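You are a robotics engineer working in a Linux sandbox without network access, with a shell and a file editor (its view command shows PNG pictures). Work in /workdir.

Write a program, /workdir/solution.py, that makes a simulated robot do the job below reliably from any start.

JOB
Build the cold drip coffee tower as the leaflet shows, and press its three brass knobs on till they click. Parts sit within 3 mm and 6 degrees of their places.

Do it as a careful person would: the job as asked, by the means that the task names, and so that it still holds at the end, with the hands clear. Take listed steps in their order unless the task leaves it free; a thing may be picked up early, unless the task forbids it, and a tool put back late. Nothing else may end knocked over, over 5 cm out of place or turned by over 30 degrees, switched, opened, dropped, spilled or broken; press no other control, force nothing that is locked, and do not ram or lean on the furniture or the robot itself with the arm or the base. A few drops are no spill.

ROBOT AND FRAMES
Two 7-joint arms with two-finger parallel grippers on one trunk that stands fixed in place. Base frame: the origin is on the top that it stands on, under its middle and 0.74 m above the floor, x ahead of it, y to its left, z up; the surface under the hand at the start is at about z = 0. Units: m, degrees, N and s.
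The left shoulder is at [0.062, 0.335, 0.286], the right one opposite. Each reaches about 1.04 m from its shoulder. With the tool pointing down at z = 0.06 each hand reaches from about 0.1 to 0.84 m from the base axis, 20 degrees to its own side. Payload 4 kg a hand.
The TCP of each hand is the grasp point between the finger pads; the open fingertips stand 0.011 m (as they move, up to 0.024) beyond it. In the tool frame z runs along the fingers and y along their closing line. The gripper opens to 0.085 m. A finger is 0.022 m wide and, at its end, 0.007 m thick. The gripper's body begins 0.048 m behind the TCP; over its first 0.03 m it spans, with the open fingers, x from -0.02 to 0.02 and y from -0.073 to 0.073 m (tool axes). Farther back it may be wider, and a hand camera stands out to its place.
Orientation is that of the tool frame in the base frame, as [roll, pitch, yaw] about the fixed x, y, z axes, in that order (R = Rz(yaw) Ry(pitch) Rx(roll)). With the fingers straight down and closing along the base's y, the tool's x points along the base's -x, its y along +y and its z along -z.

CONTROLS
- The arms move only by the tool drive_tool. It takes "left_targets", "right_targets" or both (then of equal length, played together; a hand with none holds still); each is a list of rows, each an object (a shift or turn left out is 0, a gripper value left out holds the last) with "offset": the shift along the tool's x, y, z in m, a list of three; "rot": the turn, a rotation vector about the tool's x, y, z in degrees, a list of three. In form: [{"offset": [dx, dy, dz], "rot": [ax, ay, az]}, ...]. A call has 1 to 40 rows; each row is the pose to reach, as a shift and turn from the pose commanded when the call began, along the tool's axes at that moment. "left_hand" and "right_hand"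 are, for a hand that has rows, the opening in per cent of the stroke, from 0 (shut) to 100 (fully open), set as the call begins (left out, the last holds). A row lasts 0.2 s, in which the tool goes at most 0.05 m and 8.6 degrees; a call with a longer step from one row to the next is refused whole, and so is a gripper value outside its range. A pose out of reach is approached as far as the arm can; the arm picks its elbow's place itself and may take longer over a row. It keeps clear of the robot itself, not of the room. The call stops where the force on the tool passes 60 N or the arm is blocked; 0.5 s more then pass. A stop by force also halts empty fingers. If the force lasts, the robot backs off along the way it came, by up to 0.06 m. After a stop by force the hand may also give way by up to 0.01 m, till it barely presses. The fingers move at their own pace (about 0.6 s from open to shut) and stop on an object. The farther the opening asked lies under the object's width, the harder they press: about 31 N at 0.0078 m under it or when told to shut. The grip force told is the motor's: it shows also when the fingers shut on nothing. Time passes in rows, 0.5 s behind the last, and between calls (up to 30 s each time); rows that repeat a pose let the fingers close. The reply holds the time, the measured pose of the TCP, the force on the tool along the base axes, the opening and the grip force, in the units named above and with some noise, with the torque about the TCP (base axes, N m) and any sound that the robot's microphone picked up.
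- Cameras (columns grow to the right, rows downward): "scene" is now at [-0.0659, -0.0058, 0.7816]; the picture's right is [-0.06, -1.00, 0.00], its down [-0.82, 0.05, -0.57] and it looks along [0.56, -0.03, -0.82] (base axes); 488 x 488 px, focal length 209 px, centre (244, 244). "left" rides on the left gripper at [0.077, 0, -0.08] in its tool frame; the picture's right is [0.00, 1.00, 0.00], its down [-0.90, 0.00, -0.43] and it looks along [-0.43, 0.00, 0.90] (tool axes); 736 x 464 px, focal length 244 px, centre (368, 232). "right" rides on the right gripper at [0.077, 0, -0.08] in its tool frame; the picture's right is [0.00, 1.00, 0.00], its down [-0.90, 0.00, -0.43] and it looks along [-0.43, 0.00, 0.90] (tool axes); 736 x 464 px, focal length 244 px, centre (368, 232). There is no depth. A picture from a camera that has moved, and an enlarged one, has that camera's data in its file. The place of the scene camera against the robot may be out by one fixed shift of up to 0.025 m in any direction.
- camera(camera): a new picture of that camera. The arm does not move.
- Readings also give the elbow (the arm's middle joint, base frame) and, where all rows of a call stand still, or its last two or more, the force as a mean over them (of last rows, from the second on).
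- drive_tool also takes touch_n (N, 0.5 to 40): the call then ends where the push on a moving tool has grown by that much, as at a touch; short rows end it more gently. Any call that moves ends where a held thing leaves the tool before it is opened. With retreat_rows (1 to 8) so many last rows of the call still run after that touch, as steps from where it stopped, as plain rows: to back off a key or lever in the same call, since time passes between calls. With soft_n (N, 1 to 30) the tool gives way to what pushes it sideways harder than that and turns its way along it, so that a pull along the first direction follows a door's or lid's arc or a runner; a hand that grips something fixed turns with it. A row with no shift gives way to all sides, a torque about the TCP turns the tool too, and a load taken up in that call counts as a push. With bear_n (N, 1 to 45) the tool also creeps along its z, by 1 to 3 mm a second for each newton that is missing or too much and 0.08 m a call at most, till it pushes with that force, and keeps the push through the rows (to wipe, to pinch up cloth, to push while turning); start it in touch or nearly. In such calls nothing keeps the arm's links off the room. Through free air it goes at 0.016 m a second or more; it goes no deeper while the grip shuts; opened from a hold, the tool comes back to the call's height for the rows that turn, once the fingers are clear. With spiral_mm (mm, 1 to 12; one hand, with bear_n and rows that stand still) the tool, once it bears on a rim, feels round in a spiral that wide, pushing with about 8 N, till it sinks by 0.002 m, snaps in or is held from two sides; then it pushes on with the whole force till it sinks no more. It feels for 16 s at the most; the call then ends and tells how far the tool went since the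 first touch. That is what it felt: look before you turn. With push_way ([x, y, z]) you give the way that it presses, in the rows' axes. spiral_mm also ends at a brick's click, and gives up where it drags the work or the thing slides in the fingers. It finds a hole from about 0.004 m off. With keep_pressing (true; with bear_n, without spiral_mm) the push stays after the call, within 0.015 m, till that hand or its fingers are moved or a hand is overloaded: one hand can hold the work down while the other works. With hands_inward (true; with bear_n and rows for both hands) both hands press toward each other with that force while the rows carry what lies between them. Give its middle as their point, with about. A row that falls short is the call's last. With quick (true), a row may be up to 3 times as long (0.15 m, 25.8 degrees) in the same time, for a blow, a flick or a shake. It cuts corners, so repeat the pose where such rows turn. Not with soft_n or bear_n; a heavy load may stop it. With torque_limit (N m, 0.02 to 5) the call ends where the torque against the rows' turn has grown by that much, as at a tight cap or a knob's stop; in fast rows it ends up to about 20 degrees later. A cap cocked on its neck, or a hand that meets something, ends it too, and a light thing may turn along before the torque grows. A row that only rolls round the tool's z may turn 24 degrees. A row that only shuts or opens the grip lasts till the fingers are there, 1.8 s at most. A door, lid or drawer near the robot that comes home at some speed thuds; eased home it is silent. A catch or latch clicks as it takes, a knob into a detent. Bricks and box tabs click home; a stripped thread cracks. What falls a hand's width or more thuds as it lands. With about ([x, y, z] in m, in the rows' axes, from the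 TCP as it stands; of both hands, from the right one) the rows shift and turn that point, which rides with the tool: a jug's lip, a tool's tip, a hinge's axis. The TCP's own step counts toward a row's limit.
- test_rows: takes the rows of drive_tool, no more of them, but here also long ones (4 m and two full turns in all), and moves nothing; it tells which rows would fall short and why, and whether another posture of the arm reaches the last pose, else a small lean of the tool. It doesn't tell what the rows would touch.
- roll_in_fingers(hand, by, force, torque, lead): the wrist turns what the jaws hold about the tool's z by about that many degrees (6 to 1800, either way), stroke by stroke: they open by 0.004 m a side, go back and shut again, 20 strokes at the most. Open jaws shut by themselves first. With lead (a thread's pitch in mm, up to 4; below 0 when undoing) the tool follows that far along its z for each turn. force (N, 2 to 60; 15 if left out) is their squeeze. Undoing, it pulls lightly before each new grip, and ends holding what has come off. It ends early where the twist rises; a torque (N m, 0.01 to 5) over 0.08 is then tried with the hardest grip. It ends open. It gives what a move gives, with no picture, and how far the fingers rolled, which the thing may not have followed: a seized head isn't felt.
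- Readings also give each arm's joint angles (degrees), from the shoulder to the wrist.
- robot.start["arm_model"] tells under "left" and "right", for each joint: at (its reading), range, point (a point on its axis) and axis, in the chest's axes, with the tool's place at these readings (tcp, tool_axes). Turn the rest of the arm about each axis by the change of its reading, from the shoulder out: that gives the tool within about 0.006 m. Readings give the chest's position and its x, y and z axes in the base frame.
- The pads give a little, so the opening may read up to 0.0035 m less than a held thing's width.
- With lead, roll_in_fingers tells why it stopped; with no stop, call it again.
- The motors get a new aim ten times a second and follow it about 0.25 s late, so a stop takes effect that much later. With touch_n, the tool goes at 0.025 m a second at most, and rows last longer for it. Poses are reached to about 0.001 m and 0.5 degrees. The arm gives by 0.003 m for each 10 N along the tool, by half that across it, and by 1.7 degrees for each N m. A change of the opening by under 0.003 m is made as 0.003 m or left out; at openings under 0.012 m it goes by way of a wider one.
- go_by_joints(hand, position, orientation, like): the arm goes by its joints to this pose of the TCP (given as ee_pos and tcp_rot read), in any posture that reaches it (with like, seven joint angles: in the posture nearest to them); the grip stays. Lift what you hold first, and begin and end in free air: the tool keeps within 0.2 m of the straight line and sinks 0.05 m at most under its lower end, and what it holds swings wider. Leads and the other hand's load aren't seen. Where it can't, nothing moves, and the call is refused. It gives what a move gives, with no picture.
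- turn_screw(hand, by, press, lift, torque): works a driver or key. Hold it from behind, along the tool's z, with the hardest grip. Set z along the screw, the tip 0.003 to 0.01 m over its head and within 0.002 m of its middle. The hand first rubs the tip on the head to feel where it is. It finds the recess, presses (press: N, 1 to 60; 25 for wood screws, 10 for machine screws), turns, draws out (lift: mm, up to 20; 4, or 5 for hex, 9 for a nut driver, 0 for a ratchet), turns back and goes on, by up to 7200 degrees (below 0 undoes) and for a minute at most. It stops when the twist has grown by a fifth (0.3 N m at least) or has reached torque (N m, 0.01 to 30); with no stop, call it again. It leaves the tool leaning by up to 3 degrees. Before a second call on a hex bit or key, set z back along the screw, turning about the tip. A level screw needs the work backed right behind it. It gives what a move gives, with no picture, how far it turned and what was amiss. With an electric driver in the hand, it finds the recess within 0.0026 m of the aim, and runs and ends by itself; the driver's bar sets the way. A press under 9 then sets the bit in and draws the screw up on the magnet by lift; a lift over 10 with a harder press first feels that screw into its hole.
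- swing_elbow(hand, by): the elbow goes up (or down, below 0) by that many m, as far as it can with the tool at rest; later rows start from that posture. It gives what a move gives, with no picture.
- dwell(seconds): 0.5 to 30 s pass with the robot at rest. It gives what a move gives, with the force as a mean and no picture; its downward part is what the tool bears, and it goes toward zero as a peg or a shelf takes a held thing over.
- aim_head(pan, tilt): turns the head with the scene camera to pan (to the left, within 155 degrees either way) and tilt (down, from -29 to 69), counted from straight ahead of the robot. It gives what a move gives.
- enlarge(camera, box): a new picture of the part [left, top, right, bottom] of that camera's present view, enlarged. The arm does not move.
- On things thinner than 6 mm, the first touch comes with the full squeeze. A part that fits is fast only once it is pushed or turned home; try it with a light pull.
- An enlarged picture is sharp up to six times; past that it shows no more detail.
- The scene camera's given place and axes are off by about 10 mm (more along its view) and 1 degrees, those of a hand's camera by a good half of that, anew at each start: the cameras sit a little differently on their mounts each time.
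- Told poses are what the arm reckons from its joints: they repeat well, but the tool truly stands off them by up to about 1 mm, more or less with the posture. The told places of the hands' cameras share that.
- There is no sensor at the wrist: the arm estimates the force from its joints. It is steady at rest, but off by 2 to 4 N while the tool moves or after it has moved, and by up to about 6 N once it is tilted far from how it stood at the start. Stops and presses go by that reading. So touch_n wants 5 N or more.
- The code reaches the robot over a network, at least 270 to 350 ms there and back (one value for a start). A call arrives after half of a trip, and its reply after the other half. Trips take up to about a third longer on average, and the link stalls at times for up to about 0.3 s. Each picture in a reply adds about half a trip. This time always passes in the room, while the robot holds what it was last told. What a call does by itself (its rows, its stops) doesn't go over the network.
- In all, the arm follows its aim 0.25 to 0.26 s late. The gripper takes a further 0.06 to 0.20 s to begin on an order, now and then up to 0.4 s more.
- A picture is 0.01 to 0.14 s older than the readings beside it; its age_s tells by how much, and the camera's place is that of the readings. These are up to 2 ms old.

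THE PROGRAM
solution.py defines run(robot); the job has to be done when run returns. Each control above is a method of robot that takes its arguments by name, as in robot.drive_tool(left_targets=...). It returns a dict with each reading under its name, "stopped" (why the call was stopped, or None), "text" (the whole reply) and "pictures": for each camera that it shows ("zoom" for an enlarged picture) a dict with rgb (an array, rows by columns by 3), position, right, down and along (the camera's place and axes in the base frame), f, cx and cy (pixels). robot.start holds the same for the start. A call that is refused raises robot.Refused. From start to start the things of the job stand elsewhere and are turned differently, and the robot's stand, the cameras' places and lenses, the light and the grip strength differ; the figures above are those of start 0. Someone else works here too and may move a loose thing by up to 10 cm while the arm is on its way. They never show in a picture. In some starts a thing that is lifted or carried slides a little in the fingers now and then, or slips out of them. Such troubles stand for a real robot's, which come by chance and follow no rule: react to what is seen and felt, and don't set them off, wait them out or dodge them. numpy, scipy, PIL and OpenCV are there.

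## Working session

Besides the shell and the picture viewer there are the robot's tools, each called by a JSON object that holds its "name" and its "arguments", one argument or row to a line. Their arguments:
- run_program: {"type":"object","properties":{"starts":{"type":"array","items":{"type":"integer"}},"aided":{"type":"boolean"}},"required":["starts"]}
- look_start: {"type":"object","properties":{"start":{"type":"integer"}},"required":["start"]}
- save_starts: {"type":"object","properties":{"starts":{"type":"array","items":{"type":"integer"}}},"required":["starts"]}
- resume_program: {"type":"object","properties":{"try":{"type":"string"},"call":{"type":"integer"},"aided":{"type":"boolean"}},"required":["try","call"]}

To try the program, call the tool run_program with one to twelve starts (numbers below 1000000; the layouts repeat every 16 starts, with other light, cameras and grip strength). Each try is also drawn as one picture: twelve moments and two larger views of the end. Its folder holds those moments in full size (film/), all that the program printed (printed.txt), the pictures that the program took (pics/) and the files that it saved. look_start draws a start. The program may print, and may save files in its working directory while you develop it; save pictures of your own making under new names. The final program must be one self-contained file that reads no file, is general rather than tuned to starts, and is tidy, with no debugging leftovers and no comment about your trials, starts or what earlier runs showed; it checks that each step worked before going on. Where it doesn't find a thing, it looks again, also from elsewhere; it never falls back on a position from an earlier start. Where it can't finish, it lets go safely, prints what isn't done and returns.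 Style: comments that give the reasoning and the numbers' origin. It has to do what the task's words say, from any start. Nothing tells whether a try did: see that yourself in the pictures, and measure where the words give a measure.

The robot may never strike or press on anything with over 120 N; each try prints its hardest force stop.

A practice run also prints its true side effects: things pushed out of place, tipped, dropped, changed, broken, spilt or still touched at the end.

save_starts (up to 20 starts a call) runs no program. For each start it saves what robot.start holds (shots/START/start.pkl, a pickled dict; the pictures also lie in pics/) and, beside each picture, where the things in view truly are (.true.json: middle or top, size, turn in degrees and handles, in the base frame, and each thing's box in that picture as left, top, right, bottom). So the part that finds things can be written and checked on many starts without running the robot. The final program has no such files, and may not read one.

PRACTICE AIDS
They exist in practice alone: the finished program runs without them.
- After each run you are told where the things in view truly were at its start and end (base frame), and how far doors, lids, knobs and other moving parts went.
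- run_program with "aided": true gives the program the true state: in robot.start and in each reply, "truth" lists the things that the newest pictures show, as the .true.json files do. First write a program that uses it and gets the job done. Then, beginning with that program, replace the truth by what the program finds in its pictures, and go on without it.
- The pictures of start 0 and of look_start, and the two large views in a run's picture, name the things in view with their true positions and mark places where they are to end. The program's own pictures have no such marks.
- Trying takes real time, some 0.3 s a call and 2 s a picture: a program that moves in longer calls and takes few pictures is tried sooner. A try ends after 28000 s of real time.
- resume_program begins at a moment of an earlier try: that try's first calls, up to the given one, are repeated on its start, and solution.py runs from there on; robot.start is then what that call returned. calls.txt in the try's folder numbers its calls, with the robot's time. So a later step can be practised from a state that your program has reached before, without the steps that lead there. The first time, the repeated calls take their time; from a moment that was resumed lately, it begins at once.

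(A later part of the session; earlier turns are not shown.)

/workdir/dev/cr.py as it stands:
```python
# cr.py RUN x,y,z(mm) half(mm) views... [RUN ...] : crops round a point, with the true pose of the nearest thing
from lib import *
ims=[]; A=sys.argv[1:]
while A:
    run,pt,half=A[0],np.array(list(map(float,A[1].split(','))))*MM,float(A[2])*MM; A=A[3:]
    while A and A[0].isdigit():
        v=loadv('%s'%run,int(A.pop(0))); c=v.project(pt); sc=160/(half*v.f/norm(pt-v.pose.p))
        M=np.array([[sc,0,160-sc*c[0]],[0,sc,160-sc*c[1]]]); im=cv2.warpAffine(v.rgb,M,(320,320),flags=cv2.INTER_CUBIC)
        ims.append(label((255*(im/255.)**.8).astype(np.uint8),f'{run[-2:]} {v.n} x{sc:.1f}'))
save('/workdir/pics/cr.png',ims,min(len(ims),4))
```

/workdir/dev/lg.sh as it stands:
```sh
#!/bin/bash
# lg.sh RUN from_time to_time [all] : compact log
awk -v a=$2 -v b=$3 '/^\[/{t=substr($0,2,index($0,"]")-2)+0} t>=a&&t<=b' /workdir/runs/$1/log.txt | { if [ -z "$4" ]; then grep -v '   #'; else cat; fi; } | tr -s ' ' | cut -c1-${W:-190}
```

```bash
cd /workdir && W=170 dev/lg.sh 015_start51 212 420 | grep -v '^\[.*FIT.*moved.*\(post\|bowl\|lid\|needle\|knob\|sieve\|beaker\)' | head -44; echo; W=170 dev/lg.sh 015_start50 330 400 | grep -v '^\[.*FIT.*moved.*\(cup\|bowl\|lid\|needle\|knob\|shelf\)' | head -12;  W=170 dev/lg.sh 015_start49 526 640 | grep -v '^\[.*FIT.*moved' | head -14; W=170 dev/lg.sh 015_start48 685 800 | grep -v '^\[.*FIT.*moved.*\(cup\|bowl\|lid\|needle\)' | head -16
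```

```text
[ 212.5] FAULT drop shelf 4 15 [ 688.7 -312.2 84.2]
[ 215.9] PRINT shelf: it slipped out of the fingers
[ 231.5] FIT18 [30, 31, 32] 0.17 moved [0. 0. 0.] shelf [ 500.2 -107.8 133. ] tilt 0.0 err [-191.8 171.2 112. ] true tilt 7
[ 231.5] FIT19 [30, 31, 32] 0.85 moved [ 0.2 -0.1 -0.6] cup [ 803.6 -202. 38.6] tilt 0.5 err [-0.4 -1. -0.4] true tilt 0
[ 231.5] SEARCH shelf [30, 31, 32] 6.2s 
 0.82 shelf [ 691. -279.4 21.3] tilt 7.3 err [-1. -0.4 0.3] true tilt 7
[ 231.5] ===== shelf 5
[ 231.5] PLAN shelf [270.5 150.5 26.8] tilt 0.2 err [-0.5 -0.5 -0.2] true tilt 0 cost 2.95 hold 2.0 w 41 pitch 0 HOME take tilt 0 head -45 leave tilt 0 head -45 0.1s
[ 248.3] FIT21 [33] 0.89 moved [ 0.6 -0.3 0.4] shelf [271.1 150.2 27.2] tilt 0.1 err [ 0.1 -0.8 0.2] true tilt 0
[ 258.0] FIT22 [34] 0.86 moved [-0.7 -0.4 -0. ] shelf [ 500.2 -108.2 177.8] tilt 0.8 err [ 0.2 -1.2 0.8] true tilt 0
[ 258.0] FIT23 [34] 0.92 moved [ 0.5 -0.4 0.1] base [ 500.7 -108.2 25.1] tilt 0.2 
[ 263.6] LOWER True [0.9 0. 0.3]
[ 266.6] FIT24 [35] 0.91 moved [0.5 0.2 0.1] shelf [ 501.2 -108.1 133.1] tilt 0.2 err [ 0.2 -1.1 0.1] true tilt 0
[ 266.6] ===== cup 6
[ 266.6] PLAN cup [ 803.6 -202. 38.6] tilt 0.5 err [-0.4 -1. -0.4] true tilt 0 cost 4.20 hold 0.0 w 54 pitch 20 HOME take tilt 20 head -170 leave tilt 20 head -155 0.5s
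[ 274.0] FIT25 [36] 0.86 moved [ 0.4 -0.2 -0. ] cup [ 804. -202.2 38.6] tilt 0.8 err [-0. -1.2 -0.4] true tilt 0
[ 283.4] FAULT drop cup 9 14 [ 594.2 -130.7 226.5]
[ 287.1] PRINT cup: it slipped out of the fingers
[ 301.9] FIT26 [37, 38, 39] 0.24 moved [0. 0. 0.] cup [509.2 -99.8 153. ] tilt 0.0 err [-160.8 34.2 114. ] true tilt 180
[ 301.9] SEARCH cup [37, 38, 39] 15.5s 
 0.68 cup [ 670.2 -134.6 38.6] tilt 179.0 err [ 0.2 -0.6 -0.4] true tilt 180
[ 301.9] ===== cup 6
[ 301.9] PLAN cup [ 670.2 -134.6 38.6] tilt 179.0 err [ 0.2 -0.6 -0.4] true tilt 180 cost 26.82 hold 0.0 w 54 pitch 135 rest [597.9 10.7 34.9] tilt 90 take tilt 44 head -
[ 330.5] FIT29 [40] 0.56 moved [-0.2 0.1 0.1] cup [ 670. -134.5 38.6] tilt 178.6 err [ 0. -0.5 -0.4] true tilt 180
[ 338.8] PRINT cup: the fingers did not get hold of it
[ 357.6] FIT31 [41, 42, 43] 0.83 moved [ 0.1 -0. -0.1] shelf [ 691.2 -279.5 21.2] tilt 8.0 err [-0.8 -0.5 0.2] true tilt 7
[ 357.6] FIT32 [41, 42, 43] 0.65 moved [-0.1 -0.3 -0.1] cup [ 669.9 -134.8 38.6] tilt 178.1 err [-0.1 -0.8 -0.4] true tilt 180
[ 357.6] ===== cup 6
[ 357.6] PLAN cup [ 669.9 -134.8 38.6] tilt 178.1 err [-0.1 -0.8 -0.4] true tilt 180 cost 26.66 hold 0.0 w 54 pitch 135 rest [597.9 10.7 34.9] tilt 90 take tilt 43 head -
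[ 365.6] FIT33 [44] 0.63 moved [ 0.1 0.1 -0.2] cup [ 670.1 -134.7 38.3] tilt 178.2 err [ 0.1 -0.7 -0.7] true tilt 180
[ 380.2] FIT34 [45] 0.60 moved [ 0.4 -0.2 0.4] cup [598.3 10.8 56.2] tilt 90.9 err [ 0.3 -0.2 1.2] true tilt 92
[ 384.8] LOWER True [ 0.7 -0.3 1.2]
[ 388.1] FIT35 [46] 0.63 moved [-3.6 -2.1 0.9] cup [594.3 8.7 35.8] tilt 90.1 err [-0.7 0.7 0.8] true tilt 90
[ 388.1] ===== cup 6
[ 388.1] PLAN cup [594.3 8.7 35.8] tilt 90.1 err [-0.7 0.7 0.8] true tilt 90 cost 12.66 hold 0.0 w 54 pitch 60 HOME take tilt 30 head 136 leave tilt 60 head -5 0.8s
[ 394.1] FIT36 [47] 0.56 moved [ 1.2 -0.5 -0.2] cup [595.5 8.1 35.6] tilt 90.0 err [0.5 0.1 0.6] true tilt 90
[ 411.5] FIT37 [48] 0.49 moved [0. 0. 0.] cup [509. -99.2 188.7] tilt 0.2 err [-1. -0.2 0.7] true tilt 1
[ 411.5] FIT38 [48] 0.41 moved [0. 0. 0.] cup [509. -99.2 188.7] tilt 0.2 err [-1. -0.2 0.7] true tilt 1
[ 411.5] FIT39 [48] 0.77 moved [ 0.5 -0.5 0.6] shelf [ 501.2 -108.8 133.6] tilt 0.1 err [ 1.2 -0.8 0.6] true tilt 0
[ 418.0] LOWER True [0.4 0.2 1.4]

[ 330.8] FAULT drop short post 10 18 [ 393.4 -118.7 320.6]
[ 333.8] PRINT short post: it slipped out of the fingers
[ 347.9] FIT38 [45, 46, 47] 0.15 moved [0. 0. 0.] short post [ 511.3 -164.9 191. ] tilt 0.0 err [69.3 2.1 0. ] true tilt 0
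[ 347.9] SEARCH short post [45, 46, 47] 26.0s 
 0.66 short post [ 412.5 -164.4 33.6] tilt 98.8 err [ -29.5 2.6 -157.4] true tilt 0
[ 347.9] ===== short post 10
[ 347.9] PRINT short post: none is to be seen where the hand can take it
[ 395.5] ===== short post 10
[ 395.5] PRINT short post: none is to be seen where the hand can take it
[ 526.1] FAULT drop knob 11 18 [372.6 67.7 275.7]
[ 529.0] PRINT knob: it slipped out of the fingers
[ 544.2] SEARCH knob [66, 67, 68] 0.3s 
 0.72 knob [386.2 50.6 17.3] tilt 1.2 err [63.2 28.6 -0.7] true tilt 0
[ 544.2] ===== knob 13
[ 544.2] PLAN knob [323. 22.4 17.7] tilt 0.7 err [ 0. 0.4 -0.3] true tilt 0 cost 3.04 hold 1.4 w 18 pitch 0 HOME take tilt 1 head -90 leave tilt 0 head 175 8.0s
[ 576.8] LOWER True [ 0.6 -0.2 1.8]
[ 589.6] ===== knob 14
[ 589.6] PRINT knob: none is to be seen where the hand can take it
[ 612.4] ===== knob 14
[ 612.4] PRINT knob: none is to be seen where the hand can take it
[ 639.1] ===== knob 14
[ 639.1] PRINT knob: none is to be seen where the hand can take it
[ 685.7] FAULT drop shelf 10 18 [356.1 13.7 253.8]
[ 689.0] PRINT shelf: it slipped out of the fingers
[ 707.1] FIT61 [69, 70, 71] 0.26 moved [0. 0. 0.] shelf [ 500.3 -106.6 227. ] tilt 0.0 err [ 0.3 0.4 94. ] true tilt 0
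[ 707.1] FIT65 [69, 70, 71] 0.77 moved [0.2 0.2 0.1] knob [341.6 -96.8 18.2] tilt 1.0 err [-0.4 1.2 0.2] true tilt 0
[ 707.1] FIT66 [69, 70, 71] 0.89 moved [0.3 0. 0.2] knob [269.5 40.3 18.1] tilt 1.4 err [-134.5 -3.7 0.1] true tilt 0
[ 707.1] FIT67 [69, 70, 71] 0.13 moved [0. 0. 0.] knob [403.7 44.7 17.8] tilt 1.6 err [-0.3 0.7 -0.2] true tilt 0
[ 707.1] SEARCH shelf [69, 70, 71] 7.7s 
 0.77 shelf [375.7 58.1 27.3] tilt 11.9 err [-0.3 1.1 0.3] true tilt 12
[ 707.1] SEARCH knob [69, 70, 71] 3.2s 
 0.41 knob [ 540. -111.8 146.3] tilt 89.2 err [198. -13.8 128.3] true tilt 0
[ 738.0] FIT69 [72, 73, 74] 0.79 moved [-0.1 -0. 0.1] knob [341.4 -96.8 18.3] tilt 1.1 err [-0.6 1.2 0.3] true tilt 0
[ 738.0] SEARCH knob [72, 73, 74] 3.3s 
 0.15 knob [473.8 -85. 144.4] tilt 92.7 err [131.8 13. 126.4] true tilt 0
[ 764.5] FIT73 [75, 76, 77, 78, 79, 80] 0.77 moved [ 0.2 -0.2 0.3] knob [341.7 -97. 18.6] tilt 1.0 err [-0.3 1. 0.6] true tilt 0
[ 764.5] FIT74 [75, 76, 77, 78, 79, 80] 0.83 moved [-0.1 -0.2 -0. ] knob [269.4 40.1 18. ] tilt 1.2 err [-134.6 -3.9 0. ] true tilt 0
[ 764.5] FIT75 [75, 76, 77, 78, 79, 80] 0.83 moved [-0.1 -0.2 -0.1] shelf [375.6 57.9 27.2] tilt 12.0 err [-0.4 0.9 0.2] true tilt 12
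```

```bash
cd /workdir && W=190 dev/lg.sh 015_start51 326 340 all; W=190 dev/lg.sh 015_start51 405 424 all | grep -v FIT3[789];  W=170 dev/lg.sh 015_start48 764 1000 | grep -A2 "SEARCH\|=====" | grep -v FIT | head -30; cd dev;  OMP_NUM_THREADS=1 python cr.py 015_start51 509,-99,189 70 48 49 015_start50 430,-130,191 90 45 46 015_start49 386,50,17 90 66 67 015_start45 364,6,64 110 57 58
```

```text
[ 328.3] #115 drive 30 {} -> [ 656.3 -138.6 159.8] F [-1.2, 0.8, 2.2] w 0.0 q [-17 71 -63 47 19 83 68] ez 0.43 
[ 330.5] #116 drive 7 {} -> [ 672. -140.4 117.7] F [0.3, -1.0, 0.0] w 0.0 q [-16 79 -67 41 21 85 94] ez 0.37 
[ 330.5] FIT29 [40] 0.56 moved [-0.2 0.1 0.1] cup [ 670. -134.5 38.6] tilt 178.6 err [ 0. -0.5 -0.4] true tilt 180
[ 335.6] #118 drive 23 {'touch_n': 8, 'right_hand': 74.1} -> [ 683.3 -146.3 102.8] F [-1.0, -1.6, -0.6] w 63.2 q [-16 80 -67 40 24 83 95] ez 0.36 stopped in row 15 : the arm was blocked (upp
[ 336.8] #119 drive 2 {'right_hand': 74.1} -> [ 683.6 -146.1 104.9] F [-0.2, -1.2, -0.9] w 63.2 q [-16 80 -67 40 24 83 95] ez 0.37 
[ 338.8] #120 drive 6 {} -> [ 683.4 -146.4 188.3] F [-1.1, -0.3, -2.2] w 63.2 q [-15 74 -68 35 21 91 92] ez 0.41 
[ 338.8] PRINT cup: the fingers did not get hold of it
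[ 408.3] #143 drive 30 {} -> [521.4 -67.3 210.4] F [-0.3, 0.0, 1.6] w 52.5 q [ 51 28 -4 116 82 47 -3] ez 0.66 
[ 411.5] #144 drive 12 {} -> [500.3 -98.5 208. ] F [0.5, 0.4, 1.6] w 52.5 q [ 53 28 -3 131 107 53 23] ez 0.66 
[ 415.4] #146 drive 5 {'touch_n': 8} -> [501.2 -99.5 192.5] F [-1.0, 2.1, 2.4] w 52.5 q [ 53 30 -3 132 109 54 20] ez 0.65 
[ 418.0] #147 drive 8 {'touch_n': 8} -> [501.4 -99.3 173.7] F [-0.3, 2.1, 2.6] w 52.5 q [ 53 34 -3 132 111 56 15] ez 0.63 TOUCH row 8
[ 418.0] LOWER True [0.4 0.2 1.4]
[ 419.4] #148 drive 2 {'right_hand': 74.1} -> [501.3 -99.3 173.6] F [-0.1, 2.1, 2.1] w 63.6 q [ 53 34 -3 132 111 56 15] ez 0.63 
[ 421.1] #149 drive 4 {} -> [ 500.9 -100. 224.5] F [1.7, 0.9, 2.9] w 63.6 q [ 53 26 -3 130 103 53 28] ez 0.67 
[ 421.1] FIT40 [49] 0.75 moved [ 1.7 -0.2 0.5] cup [ 511.4 -100.5 153.5] tilt 0.3 err [ 0.4 -0.5 0.5] true tilt 0
[ 421.1] FAULT belief moved sieve [37.7 25.6 0. ]
[ 421.1] ===== sieve 7
[ 421.1] PLAN sieve [ 609.3 -193.3 36.8] tilt 0.4 err [37.3 24.7 -0.2] true tilt 0 cost 0.07 hold 0.0 w 14 pitch 0 HOME take tilt 0 head -170 leave tilt 0 head -155 0.9s
[ 764.5] SEARCH knob [75, 76, 77, 78, 79, 80] 13.0s 
 0.38 knob [ 414.7 -426.6 18.9] tilt 96.5 err [ 72.7 -328.6 0.9] true tilt 0
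[ 793.9] SEARCH knob [81, 82, 83] 8.8s 
 0.52 knob [ 415.8 -432.9 10.7] tilt 94.1 err [ 73.8 -334.9 -7.3] true tilt 0
[ 793.9] ===== shelf 11
[ 793.9] PLAN shelf [375.6 57.9 27.2] tilt 12.0 err [-0.4 0.9 0.2] true tilt 12 cost 4.08 hold 2.0 w 41 pitch 10 HOME take tilt 2 head 164 leave tilt 10 head 135 0.1s
--
[ 828.7] ===== knob 12
[ 828.7] PLAN knob [341.7 -97. 18.6] tilt 1.0 err [-0.3 1. 0.6] true tilt 0 cost 0.93 hold 0.0 w 18 pitch 0 HOME take tilt 1 head -100 leave tilt 0 head 175 5.0s
--
[ 870.1] ===== knob 13
[ 870.1] PLAN knob [269.4 40.1 18. ] tilt 1.2 err [-134.6 -3.9 0. ] true tilt 0 cost 1.66 hold 0.0 w 18 pitch 0 HOME take tilt 1 head -120 leave tilt 0 head -145 4.8s
--
[ 906.1] ===== knob 14
[ 906.1] PRINT knob: none is to be seen where the hand can take it
--
[ 924.2] ===== knob 14
[ 924.2] PRINT knob: none is to be seen where the hand can take it
--
[ 946.8] ===== knob 14
[ 946.8] PRINT knob: none is to be seen where the hand can take it
--
[ 968.9] ===== knob 14
[ 968.9] PRINT knob: none is to be seen where the hand can take it
--
[ 991.1] ===== knob 14
[ 991.1] PRINT knob: none is to be seen where the hand can take it
```

View /workdir/pics/cr.png

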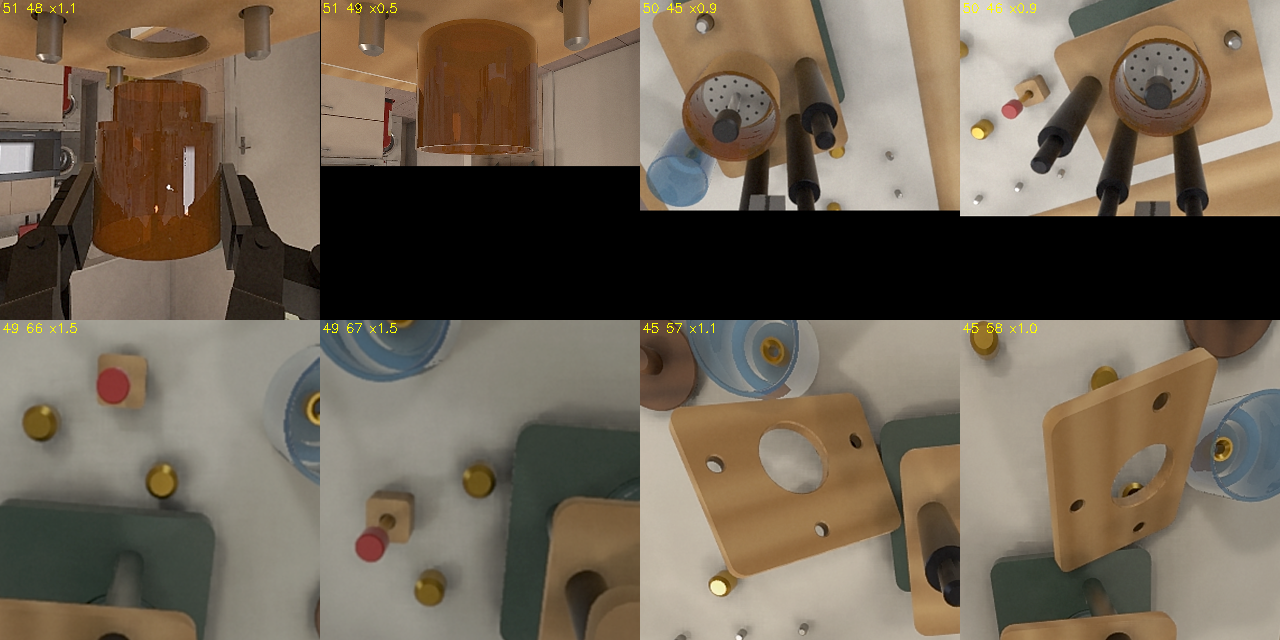

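```bash
cd /workdir; wc -l src/*; cat src/10_geometry* src/20_kit*
```

```text
  116 src/10_geometry.py
  258 src/20_kit.py
   55 src/30_hand.py
  250 src/40_vision.py
  113 src/45_search.py
  241 src/50_planning.py
  108 src/60_arm.py
  207 src/70_table.py
  288 src/80_job.py
 1636 total
"""Builds the cold drip coffee tower with the right arm and the camera on its hand.

Every part is known by its shape and colour alone. It is found by laying its edges over the
pictures, looked at again just before the grip, measured in the hand above its place, lowered
till it touches, and checked in a picture once it is let go. A part that has been moved or has
slipped out of the fingers is searched for and taken again.

Lengths are in metres and angles in degrees unless a comment says otherwise.
"""
import re
from collections import namedtuple
from contextlib import suppress
from functools import cached_property, lru_cache
from itertools import product

import cv2
import numpy as np
from scipy.spatial import cKDTree
from scipy.spatial.transform import Rotation

MM = 0.001
EAST, NORTH, UP = np.eye(3)


# ------------------------------------------------------------------------------------ geometry

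def norm(v):
    return np.linalg.norm(v, axis=-1)


def unit(v):
    return v / (norm(v)[..., None] + 1e-12)


def turn(vector):
    """The rotation matrix of a rotation vector in degrees."""
    return Rotation.from_rotvec(vector, degrees=True).as_matrix()


def turn_vector(matrix):
    return Rotation.from_matrix(matrix).as_rotvec(degrees=True)


def angle(a, b):
    return np.degrees(np.arccos(np.clip((unit(a) * unit(b)).sum(-1), -1, 1)))


def swing(a, b):
    """The shortest rotation that takes direction a to direction b."""
    axis = np.cross(a, b)
    if norm(axis) < 1e-9:
        axis = np.cross(a, np.eye(3)[np.argmin(np.abs(a))])
    return turn(unit(axis) * angle(a, b))


def bearing(v):
    return np.degrees(np.arctan2(v[..., 1], v[..., 0]))


def towards(degrees):
    """The level direction of a bearing."""
    return turn(UP * degrees)[:, 0]


def level(v):
    return v * [1, 1, 0]


def wrap(degrees):
    return (degrees + 180) % 360 - 180


def spaced(low, high, step):
    return np.linspace(low, high, int(np.ceil((high - low) / step - 1e-6)) + 1)


def grid(*axes):
    return np.stack(np.meshgrid(*axes, indexing='ij'), -1).reshape(-1, len(axes))


class Pose:
    """A place p and the axes R (as columns) of one frame in another, or an array of such."""

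    def __init__(self, p, R=np.eye(3)):
        self.p = np.array(p, float)
        self.R = R

    def __matmul__(self, other):
        return Pose(self.p + (self.R @ other.p[..., None])[..., 0], self.R @ other.R)

    def __getitem__(self, index):
        return Pose(self.p[index], self.R[index])

    @property
    def axis(self):
        return self.R[..., 2]

    def inverse(self):
        return Pose(-self.p @ self.R, self.R.T)

    def out(self, points):
        return points @ self.R.T + self.p

    def into(self, points):
        return (points - self.p) @ self.R

    def shifted(self, shift):
        return Pose(self.p + shift, self.R)

    def turned(self, rotation, pivot):
        return Pose(pivot + rotation @ (self.p - pivot), rotation @ self.R)


def stacked(poses):
    return Pose([pose.p for pose in poses], np.array([pose.R for pose in poses]))


# ------------------------------------------------------------------------------------- the kit

MAT = 8 * MM  # top of the mat that the kit is laid out on; the table is z = 0

# Colours against the white of the mat, as ranges of green/red, blue/red and brightness. The
# ranges span each material's look from shadow to highlight.
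BRASS = (0.60, 0.92), (0.00, 0.42), (0.20, 1.60)
WOOD = (0.62, 0.84), (0.30, 0.60), (0.40, 1.30)
AMBER = (0.35, 0.85), (0.00, 0.75), (0.20, 1.00)
BROWN = (0.55, 0.85), (0.35, 0.75), (0.12, 0.65)
BLUE = (1.08, 2.50), (1.15, 4.00), (0.25, 1.30)
GREEN = (1.15, 1.80), (1.05, 1.60), (0.12, 0.60)
RED = (0.10, 0.62), (0.10, 0.65), (0.15, 1.30)
BLACK = (0.70, 1.40), (0.70, 1.60), (0.00, 0.35)
STEEL = (0.82, 1.15), (0.65, 1.20), (0.15, 1.60)
CLEAR = (0.92, 1.40), (0.65, 1.40), (0.20, 1.20)
WHITE = (0.95, 1.06), (0.90, 1.12), (0.70, 1.30)


def circle(x, y, r, z, step):
    count = max(16, int(2 * np.pi * r / step))
    a = (np.arange(count) + 0.5) * 2 * np.pi / count
    cos, sin, zero = np.cos(a), np.sin(a), np.zeros(count)
    return np.c_[x + r * cos, y + r * sin, z + zero], np.c_[-sin, cos, zero]


def segment(a, b, step):
    a, b = np.array(a), np.array(b)
    count = max(3, int(norm(b - a) / step))
    share = (np.arange(count)[:, None] + 0.5) / count
    return a + share * (b - a), np.tile(unit(b - a), (count, 1))


def joined(curves):
    return tuple(np.vstack([np.zeros((0, 3))] + [curve[i] for curve in curves]) for i in (0, 1))


def between_heights(points, rays, z0, z1):
    """The stretch of each ray (0 at the point, 1 at the eye) that lies between two heights."""
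    rise = rays[:, 2:] + 1e-12
    a, b = (z0 - points[:, 2:]) / rise, (z1 - points[:, 2:]) / rise
    return np.maximum(np.minimum(a, b), 0), np.minimum(np.maximum(a, b), 1)


class Shape:
    """A round part, in its own frame: origin at the foot, z up its axis. Sizes are in mm.

    drums are (radius, bottom, top); rings are further edges, as (radius, height). A glass also
    shows the rings in inner, and the far half of those in floor. key is the drum that has the
    part's colour. grips are where the fingers can hold it: (width, bottom, top, best height).
    fallen lists the tilts at which the part comes to rest after a fall. Edges under the height
    sunk are left out, as the part may stand that deep in a holder.
    """
    round = True
    grip_y = 0
    STEP = 4 * MM  # spacing of the points along an edge
    SKIN = 0.3 * MM  # so deep a ray must cut into the bulk to count as blocked

    def __init__(self, name, colour, drums, rings=(), inner=(), floor=(), key=0, grips=(),
                 fallen=(90,), sunk=-1):
        self.name, self.colour, self.glass = name, colour, bool(inner)
        self.grips = np.array(grips) * MM
        self.fallen, self.sunk = fallen, sunk * MM
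        self.drums = np.array([(0, 0, *drum) for drum in drums]) * MM
        rings = list(rings) + [(r, z) for r, *ends in drums for z in ends]
        self.rims, self.inner, self.floor = (
            joined([circle(0, 0, r * MM, z * MM, self.STEP) for r, z in some])
            for some in (rings, inner, floor))
        self.height = max(z for _, z in rings) * MM
        self.radius = self.drums[:, 2].max()
        self.middle = UP * self.height / 2
        # Points well inside the key drum show its colour from whichever side it is seen.
        r, z0, z1 = self.drums[key, 2:]
        self.patch = circle(0, 0, 0.55 * r, 0, 1)[0][::2]
        self.patch[:, 2] = z0 + (z1 - z0) * np.tile([0.25, 0.6, 0.4, 0.75], 2)

    def edges(self, eye):
        """Points on the edges that can be seen from the eye, and the edges' directions."""
        curves = [self.rims]
        for x, y, r, z0, z1 in self.drums:
            away = np.hypot(eye[0] - x, eye[1] - y)
            if z1 - z0 > 6 * MM and away > 2 * r:
                for side in (-1, 1):
                    a = np.arctan2(eye[1] - y, eye[0] - x) + side * np.arccos(r / away)
                    u, v = x + r * np.cos(a), y + r * np.sin(a)
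                    curves.append(segment([u, v, z0], [u, v, z1], self.STEP))
        points, directions = joined(curves)
        seen = ~self.hides(points, eye) & (points[:, 2] > self.sunk)
        far = self.floor[0] @ level(eye) < 0
        return joined([(points[seen], directions[seen]), self.inner,
                       (self.floor[0][far], self.floor[1][far])])

    def hides(self, points, eye):
        """Which of the points the part's bulk hides from the eye (all in the part's frame)."""
        rays = eye - points
        x, y, r, z0, z1 = self.drums.T
        first, last = between_heights(points, rays, z0 + self.SKIN, z1 - self.SKIN)
        u, v, du, dv = points[:, :1] - x, points[:, 1:2] - y, rays[:, :1], rays[:, 1:2]
        nearest = np.clip(-(u * du + v * dv) / (du * du + dv * dv + 1e-12), first, last)
        inside = np.hypot(u + nearest * du, v + nearest * dv) < r - self.SKIN
        return (inside & (last > first)).any(1)

    @cached_property
    def skin(self):
        """Points 1.5 mm apart on the surface, for the map of heights. A glass is open above."""
        step, curves = 1.5 * MM, [self.rims]
        for x, y, r, z0, z1 in self.drums:
            curves += [circle(x, y, r, z, step) for z in spaced(z0, z1, step)]
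            for z in [z0] if self.glass else [z0, z1]:
                curves += [circle(x, y, inner, z, step) for inner in spaced(0, r, step)]
        return joined(curves)[0]


class Plate(Shape):
    """A slab with round corners, sizes in mm. Its origin lies under the tower's axis, x runs
    along its long side and y towards the third post. holes are (x, y, radius), pins are drums
    (x, y, radius, bottom, top) and rings are (x, y, radius, height)."""
    round = glass = False
    grip_y = 39.5 * MM  # a shelf is held by the bridge between its big hole and its back edge
    sunk = -MM
    inner = floor = joined([])

    def __init__(self, name, colour, size, holes=(), pins=(), rings=(), grips=()):
        self.name, self.colour = name, colour
        self.grips = np.array(grips) * MM
        self.half, self.front, self.back, self.corner, self.thick = np.array(size) * MM
        self.holes = np.reshape(holes, (-1, 3)) * MM
        self.drums = np.reshape(pins, (-1, 5)) * MM
        curves = [circle(*np.array(ring) * MM, self.STEP) for ring in rings]
        curves += [circle(x, y, r, z, self.STEP) for x, y, r, _, z in self.drums]
        # A hole has a 1 mm chamfer at its top.
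        curves += [circle(x, y, r + wider, z, self.STEP) for x, y, r in self.holes
                   for wider, z in ((0, 0), (0, self.thick - MM), (MM, self.thick))]
        self.rims = joined(curves + self.outline(0) + self.outline(self.thick))
        self.height = max([self.thick, *self.drums[:, 4]])
        self.middle = np.array([0, (self.front + self.back) / 2, self.height / 2])
        self.radius = (self.back - self.front) / 2
        self.patch = grid(np.array([-0.7, -0.5, 0.5, 0.7]) * self.half,
                          [0.6 * self.front, 0.6 * self.back], [self.thick])

    def outline(self, z):
        w, y0, y1, c = self.half, self.front, self.back, self.corner
        points, directions = circle(0, 0, c, z, self.STEP)
        points[:, 0] += np.sign(points[:, 0]) * (w - c)
        points[:, 1] += np.where(points[:, 1] > 0, y1 - c, y0 + c)
        return ([(points, directions)]
                + [segment([c - w, y, z], [w - c, y, z], self.STEP) for y in (y0, y1)]
                + [segment([x, y0 + c, z], [x, y1 - c, z], self.STEP) for x in (-w, w)])

    def covers(self, x, y, inset):
        c = self.corner
        out_x = np.maximum(np.abs(x) - self.half + c, 0)
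        out_y = np.maximum(np.maximum(y - self.back, self.front - y) + c, 0)
        solid = np.hypot(out_x, out_y) < c - inset
        for u, v, r in self.holes:
            solid &= np.hypot(x - u, y - v) > r + inset
        return solid

    def hides(self, points, eye):
        rays = eye - points
        first, last = between_heights(points, rays, self.SKIN, self.thick - MM)
        along = first + (last - first) * np.array([0, 0.15, 0.5, 1])
        solid = self.covers(points[:, :1] + along * rays[:, :1],
                            points[:, 1:2] + along * rays[:, 1:2], self.SKIN)
        return (solid & (last > first)).any(1) | Shape.hides(self, points, eye)

    @cached_property
    def skin(self):
        step = 1.5 * MM
        points = grid(spaced(-self.half, self.half, step), spaced(self.front, self.back, step),
                      [0, self.thick])
        pins = [circle(x, y, inner, z, step)[0] for x, y, r, _, z in self.drums
                for inner in spaced(0, r, step)]
        return np.vstack([points[self.covers(points[:, 0], points[:, 1], 0)], *pins])


# The kit's sizes in mm, measured in close pictures.
PINS = (0, 46), (48, -4), (-48, -4)
BASE = Plate('base', GREEN, (75, -50, 74, 10, 20), pins=[(x, y, 3.7, 20, 34) for x, y in PINS],
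             rings=[(0, 0, 30, 20)])
SHELF = Plate('shelf', WOOD, (62, -36, 60, 8, 10), [(0, 0, 22)] + [(x, y, 4.5) for x, y in PINS],
              grips=[(41, 0, 10, 5)])
SHELF_HOLE = Shape('hole', WOOD, [(56, 9, 10)], inner=[(22, 9), (23, 10)], sunk=11)
BEAKER = Shape('beaker', CLEAR, [(28, 0, 84)], inner=[(25.5, 84), (28, 25), (28, 45), (28, 65)],
               grips=[(56, 0, 84, 60)], fallen=(90, 180))
LONG_POST = Shape('long post', STEEL, [(8, 0, 100), (4, 100, 123.5)], [(2.7, 125)],
                  grips=[(16, 0, 100, 78)])
SHORT_POST = Shape('short post', BLACK, [(8, 0, 84), (4, 84, 104.5)], [(2.7, 106)],
                   grips=[(16, 0, 84, 66)])
CUP = Shape('cup', AMBER, [(20, 0, 16), (27, 16, 62)], inner=[(24.5, 62)],
            floor=[(18.5, 19), (24.5, 19)], key=1, grips=[(54, 16, 62, 45)], fallen=(90, 180))
SIEVE = Shape('sieve', BLACK, [(22.5, 0, 2.5), (3, 2.5, 43), (7, 43, 57)], [(6, 58)], key=2,
              grips=[(14, 43, 57, 54.5), (6, 3, 43, 30)], fallen=(106,))
KNOB = Shape('knob', BRASS, [(9, 0, 16)], [(6, 19)], grips=[(18, 0, 16, 13.5)], fallen=(90, 180))
BOWL = Shape('bowl', BLUE, [(20, 0, 16), (29, 16, 76)], inner=[(26.5, 76), (7.5, 20)],
             floor=[(18, 19), (26.5, 19)], key=1, grips=[(58, 16, 76, 56)], fallen=(90, 180))
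NEEDLE = Shape('needle', RED, [(3, 0, 56), (7, 56, 69)], [(6, 70)], key=1,
               grips=[(14, 56, 69, 67), (6, 0, 56, 40)], fallen=(86,), sunk=21)
LID = Shape('lid', BROWN, [(25.5, 0, 7), (29, 7, 11), (8, 11, 26.5)], [(6.5, 28)], key=1,
            grips=[(16, 11, 26.5, 24), (58, 7, 11, 9)], fallen=(143, 180))

# What parts are laid out on, with its shift along the part's x. These holders stay on the mat,
# in the hand's way, when their part is gone.
PEG = Shape('peg', STEEL, [(4, 0, 15)])
BLOCK = Shape('block', WOOD, [(16, 0, 23)])
RAIL = Plate('rail', STEEL, (5, -25, 49, 1, 14))
HOLDERS = {LONG_POST: [(PEG, 0)], SHORT_POST: [(PEG, 0)],
           NEEDLE: [(BLOCK, 0)], SHELF: [(RAIL, -44 * MM), (RAIL, 44 * MM)]}

# The leaflet's steps. place is the part's foot, in mm from the base's foot under the recess; on
# is what it lines up with, and entry is how many mm it travels over or into what takes it.
Step = namedtuple('Step', 'shape place on entry')
STEPS = [Step(BEAKER, (0, 0, 15), BASE, 6),
         *[Step(LONG_POST, (*pin, 20), BASE, 15) for pin in PINS],
         Step(SHELF, (0, 0, 120), BASE, 25),
         Step(CUP, (0, 0, 114), SHELF, 16),
         Step(SIEVE, (0, 0, 133), CUP, 43),
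         *[Step(SHORT_POST, (*pin, 130), SHELF, 15) for pin in PINS],
         Step(SHELF, (0, 0, 214), SHELF, 22),
         *[Step(KNOB, (*pin, 224), SHELF, 12) for pin in PINS],
         Step(BOWL, (0, 0, 208), SHELF, 16),
         Step(NEEDLE, (0, 0, 212), BOWL, 16),
         Step(LID, (0, 0, 277), BOWL, 7)]


class Thing:
    """One part of the kit, and where it is believed to be."""

    def __init__(self, shape, pose):
        self.shape, self.pose = shape, pose
        self.failed = []  # the tool axes of grips that did not work

    @property
    def middle(self):
        return self.pose.out(self.shape.middle)

    @property
    def tilt(self):
        return angle(self.pose.axis, UP)

    @property
    def skin(self):
        return self.pose.out(self.shape.skin)

    def hides(self, points, eye):
        """Edges are too faint through a glass's wall to count, but not through its mouth."""
        shape, points, eye = self.shape, self.pose.into(points), self.pose.into(eye)
        hidden = shape.hides(points, eye)
        if shape.glass:
            ends = between_heights(points, eye - points, 0, shape.height)
            first, last = (norm(level(points + end * (eye - points))) for end in ends)
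            hidden &= (first > shape.radius) | (last > shape.radius - 2.5 * MM)
        return hidden

    def contains(self, points):
        points = self.pose.into(points)
        return self.shape.hides(points, points + UP * 0.1 * MM)
```

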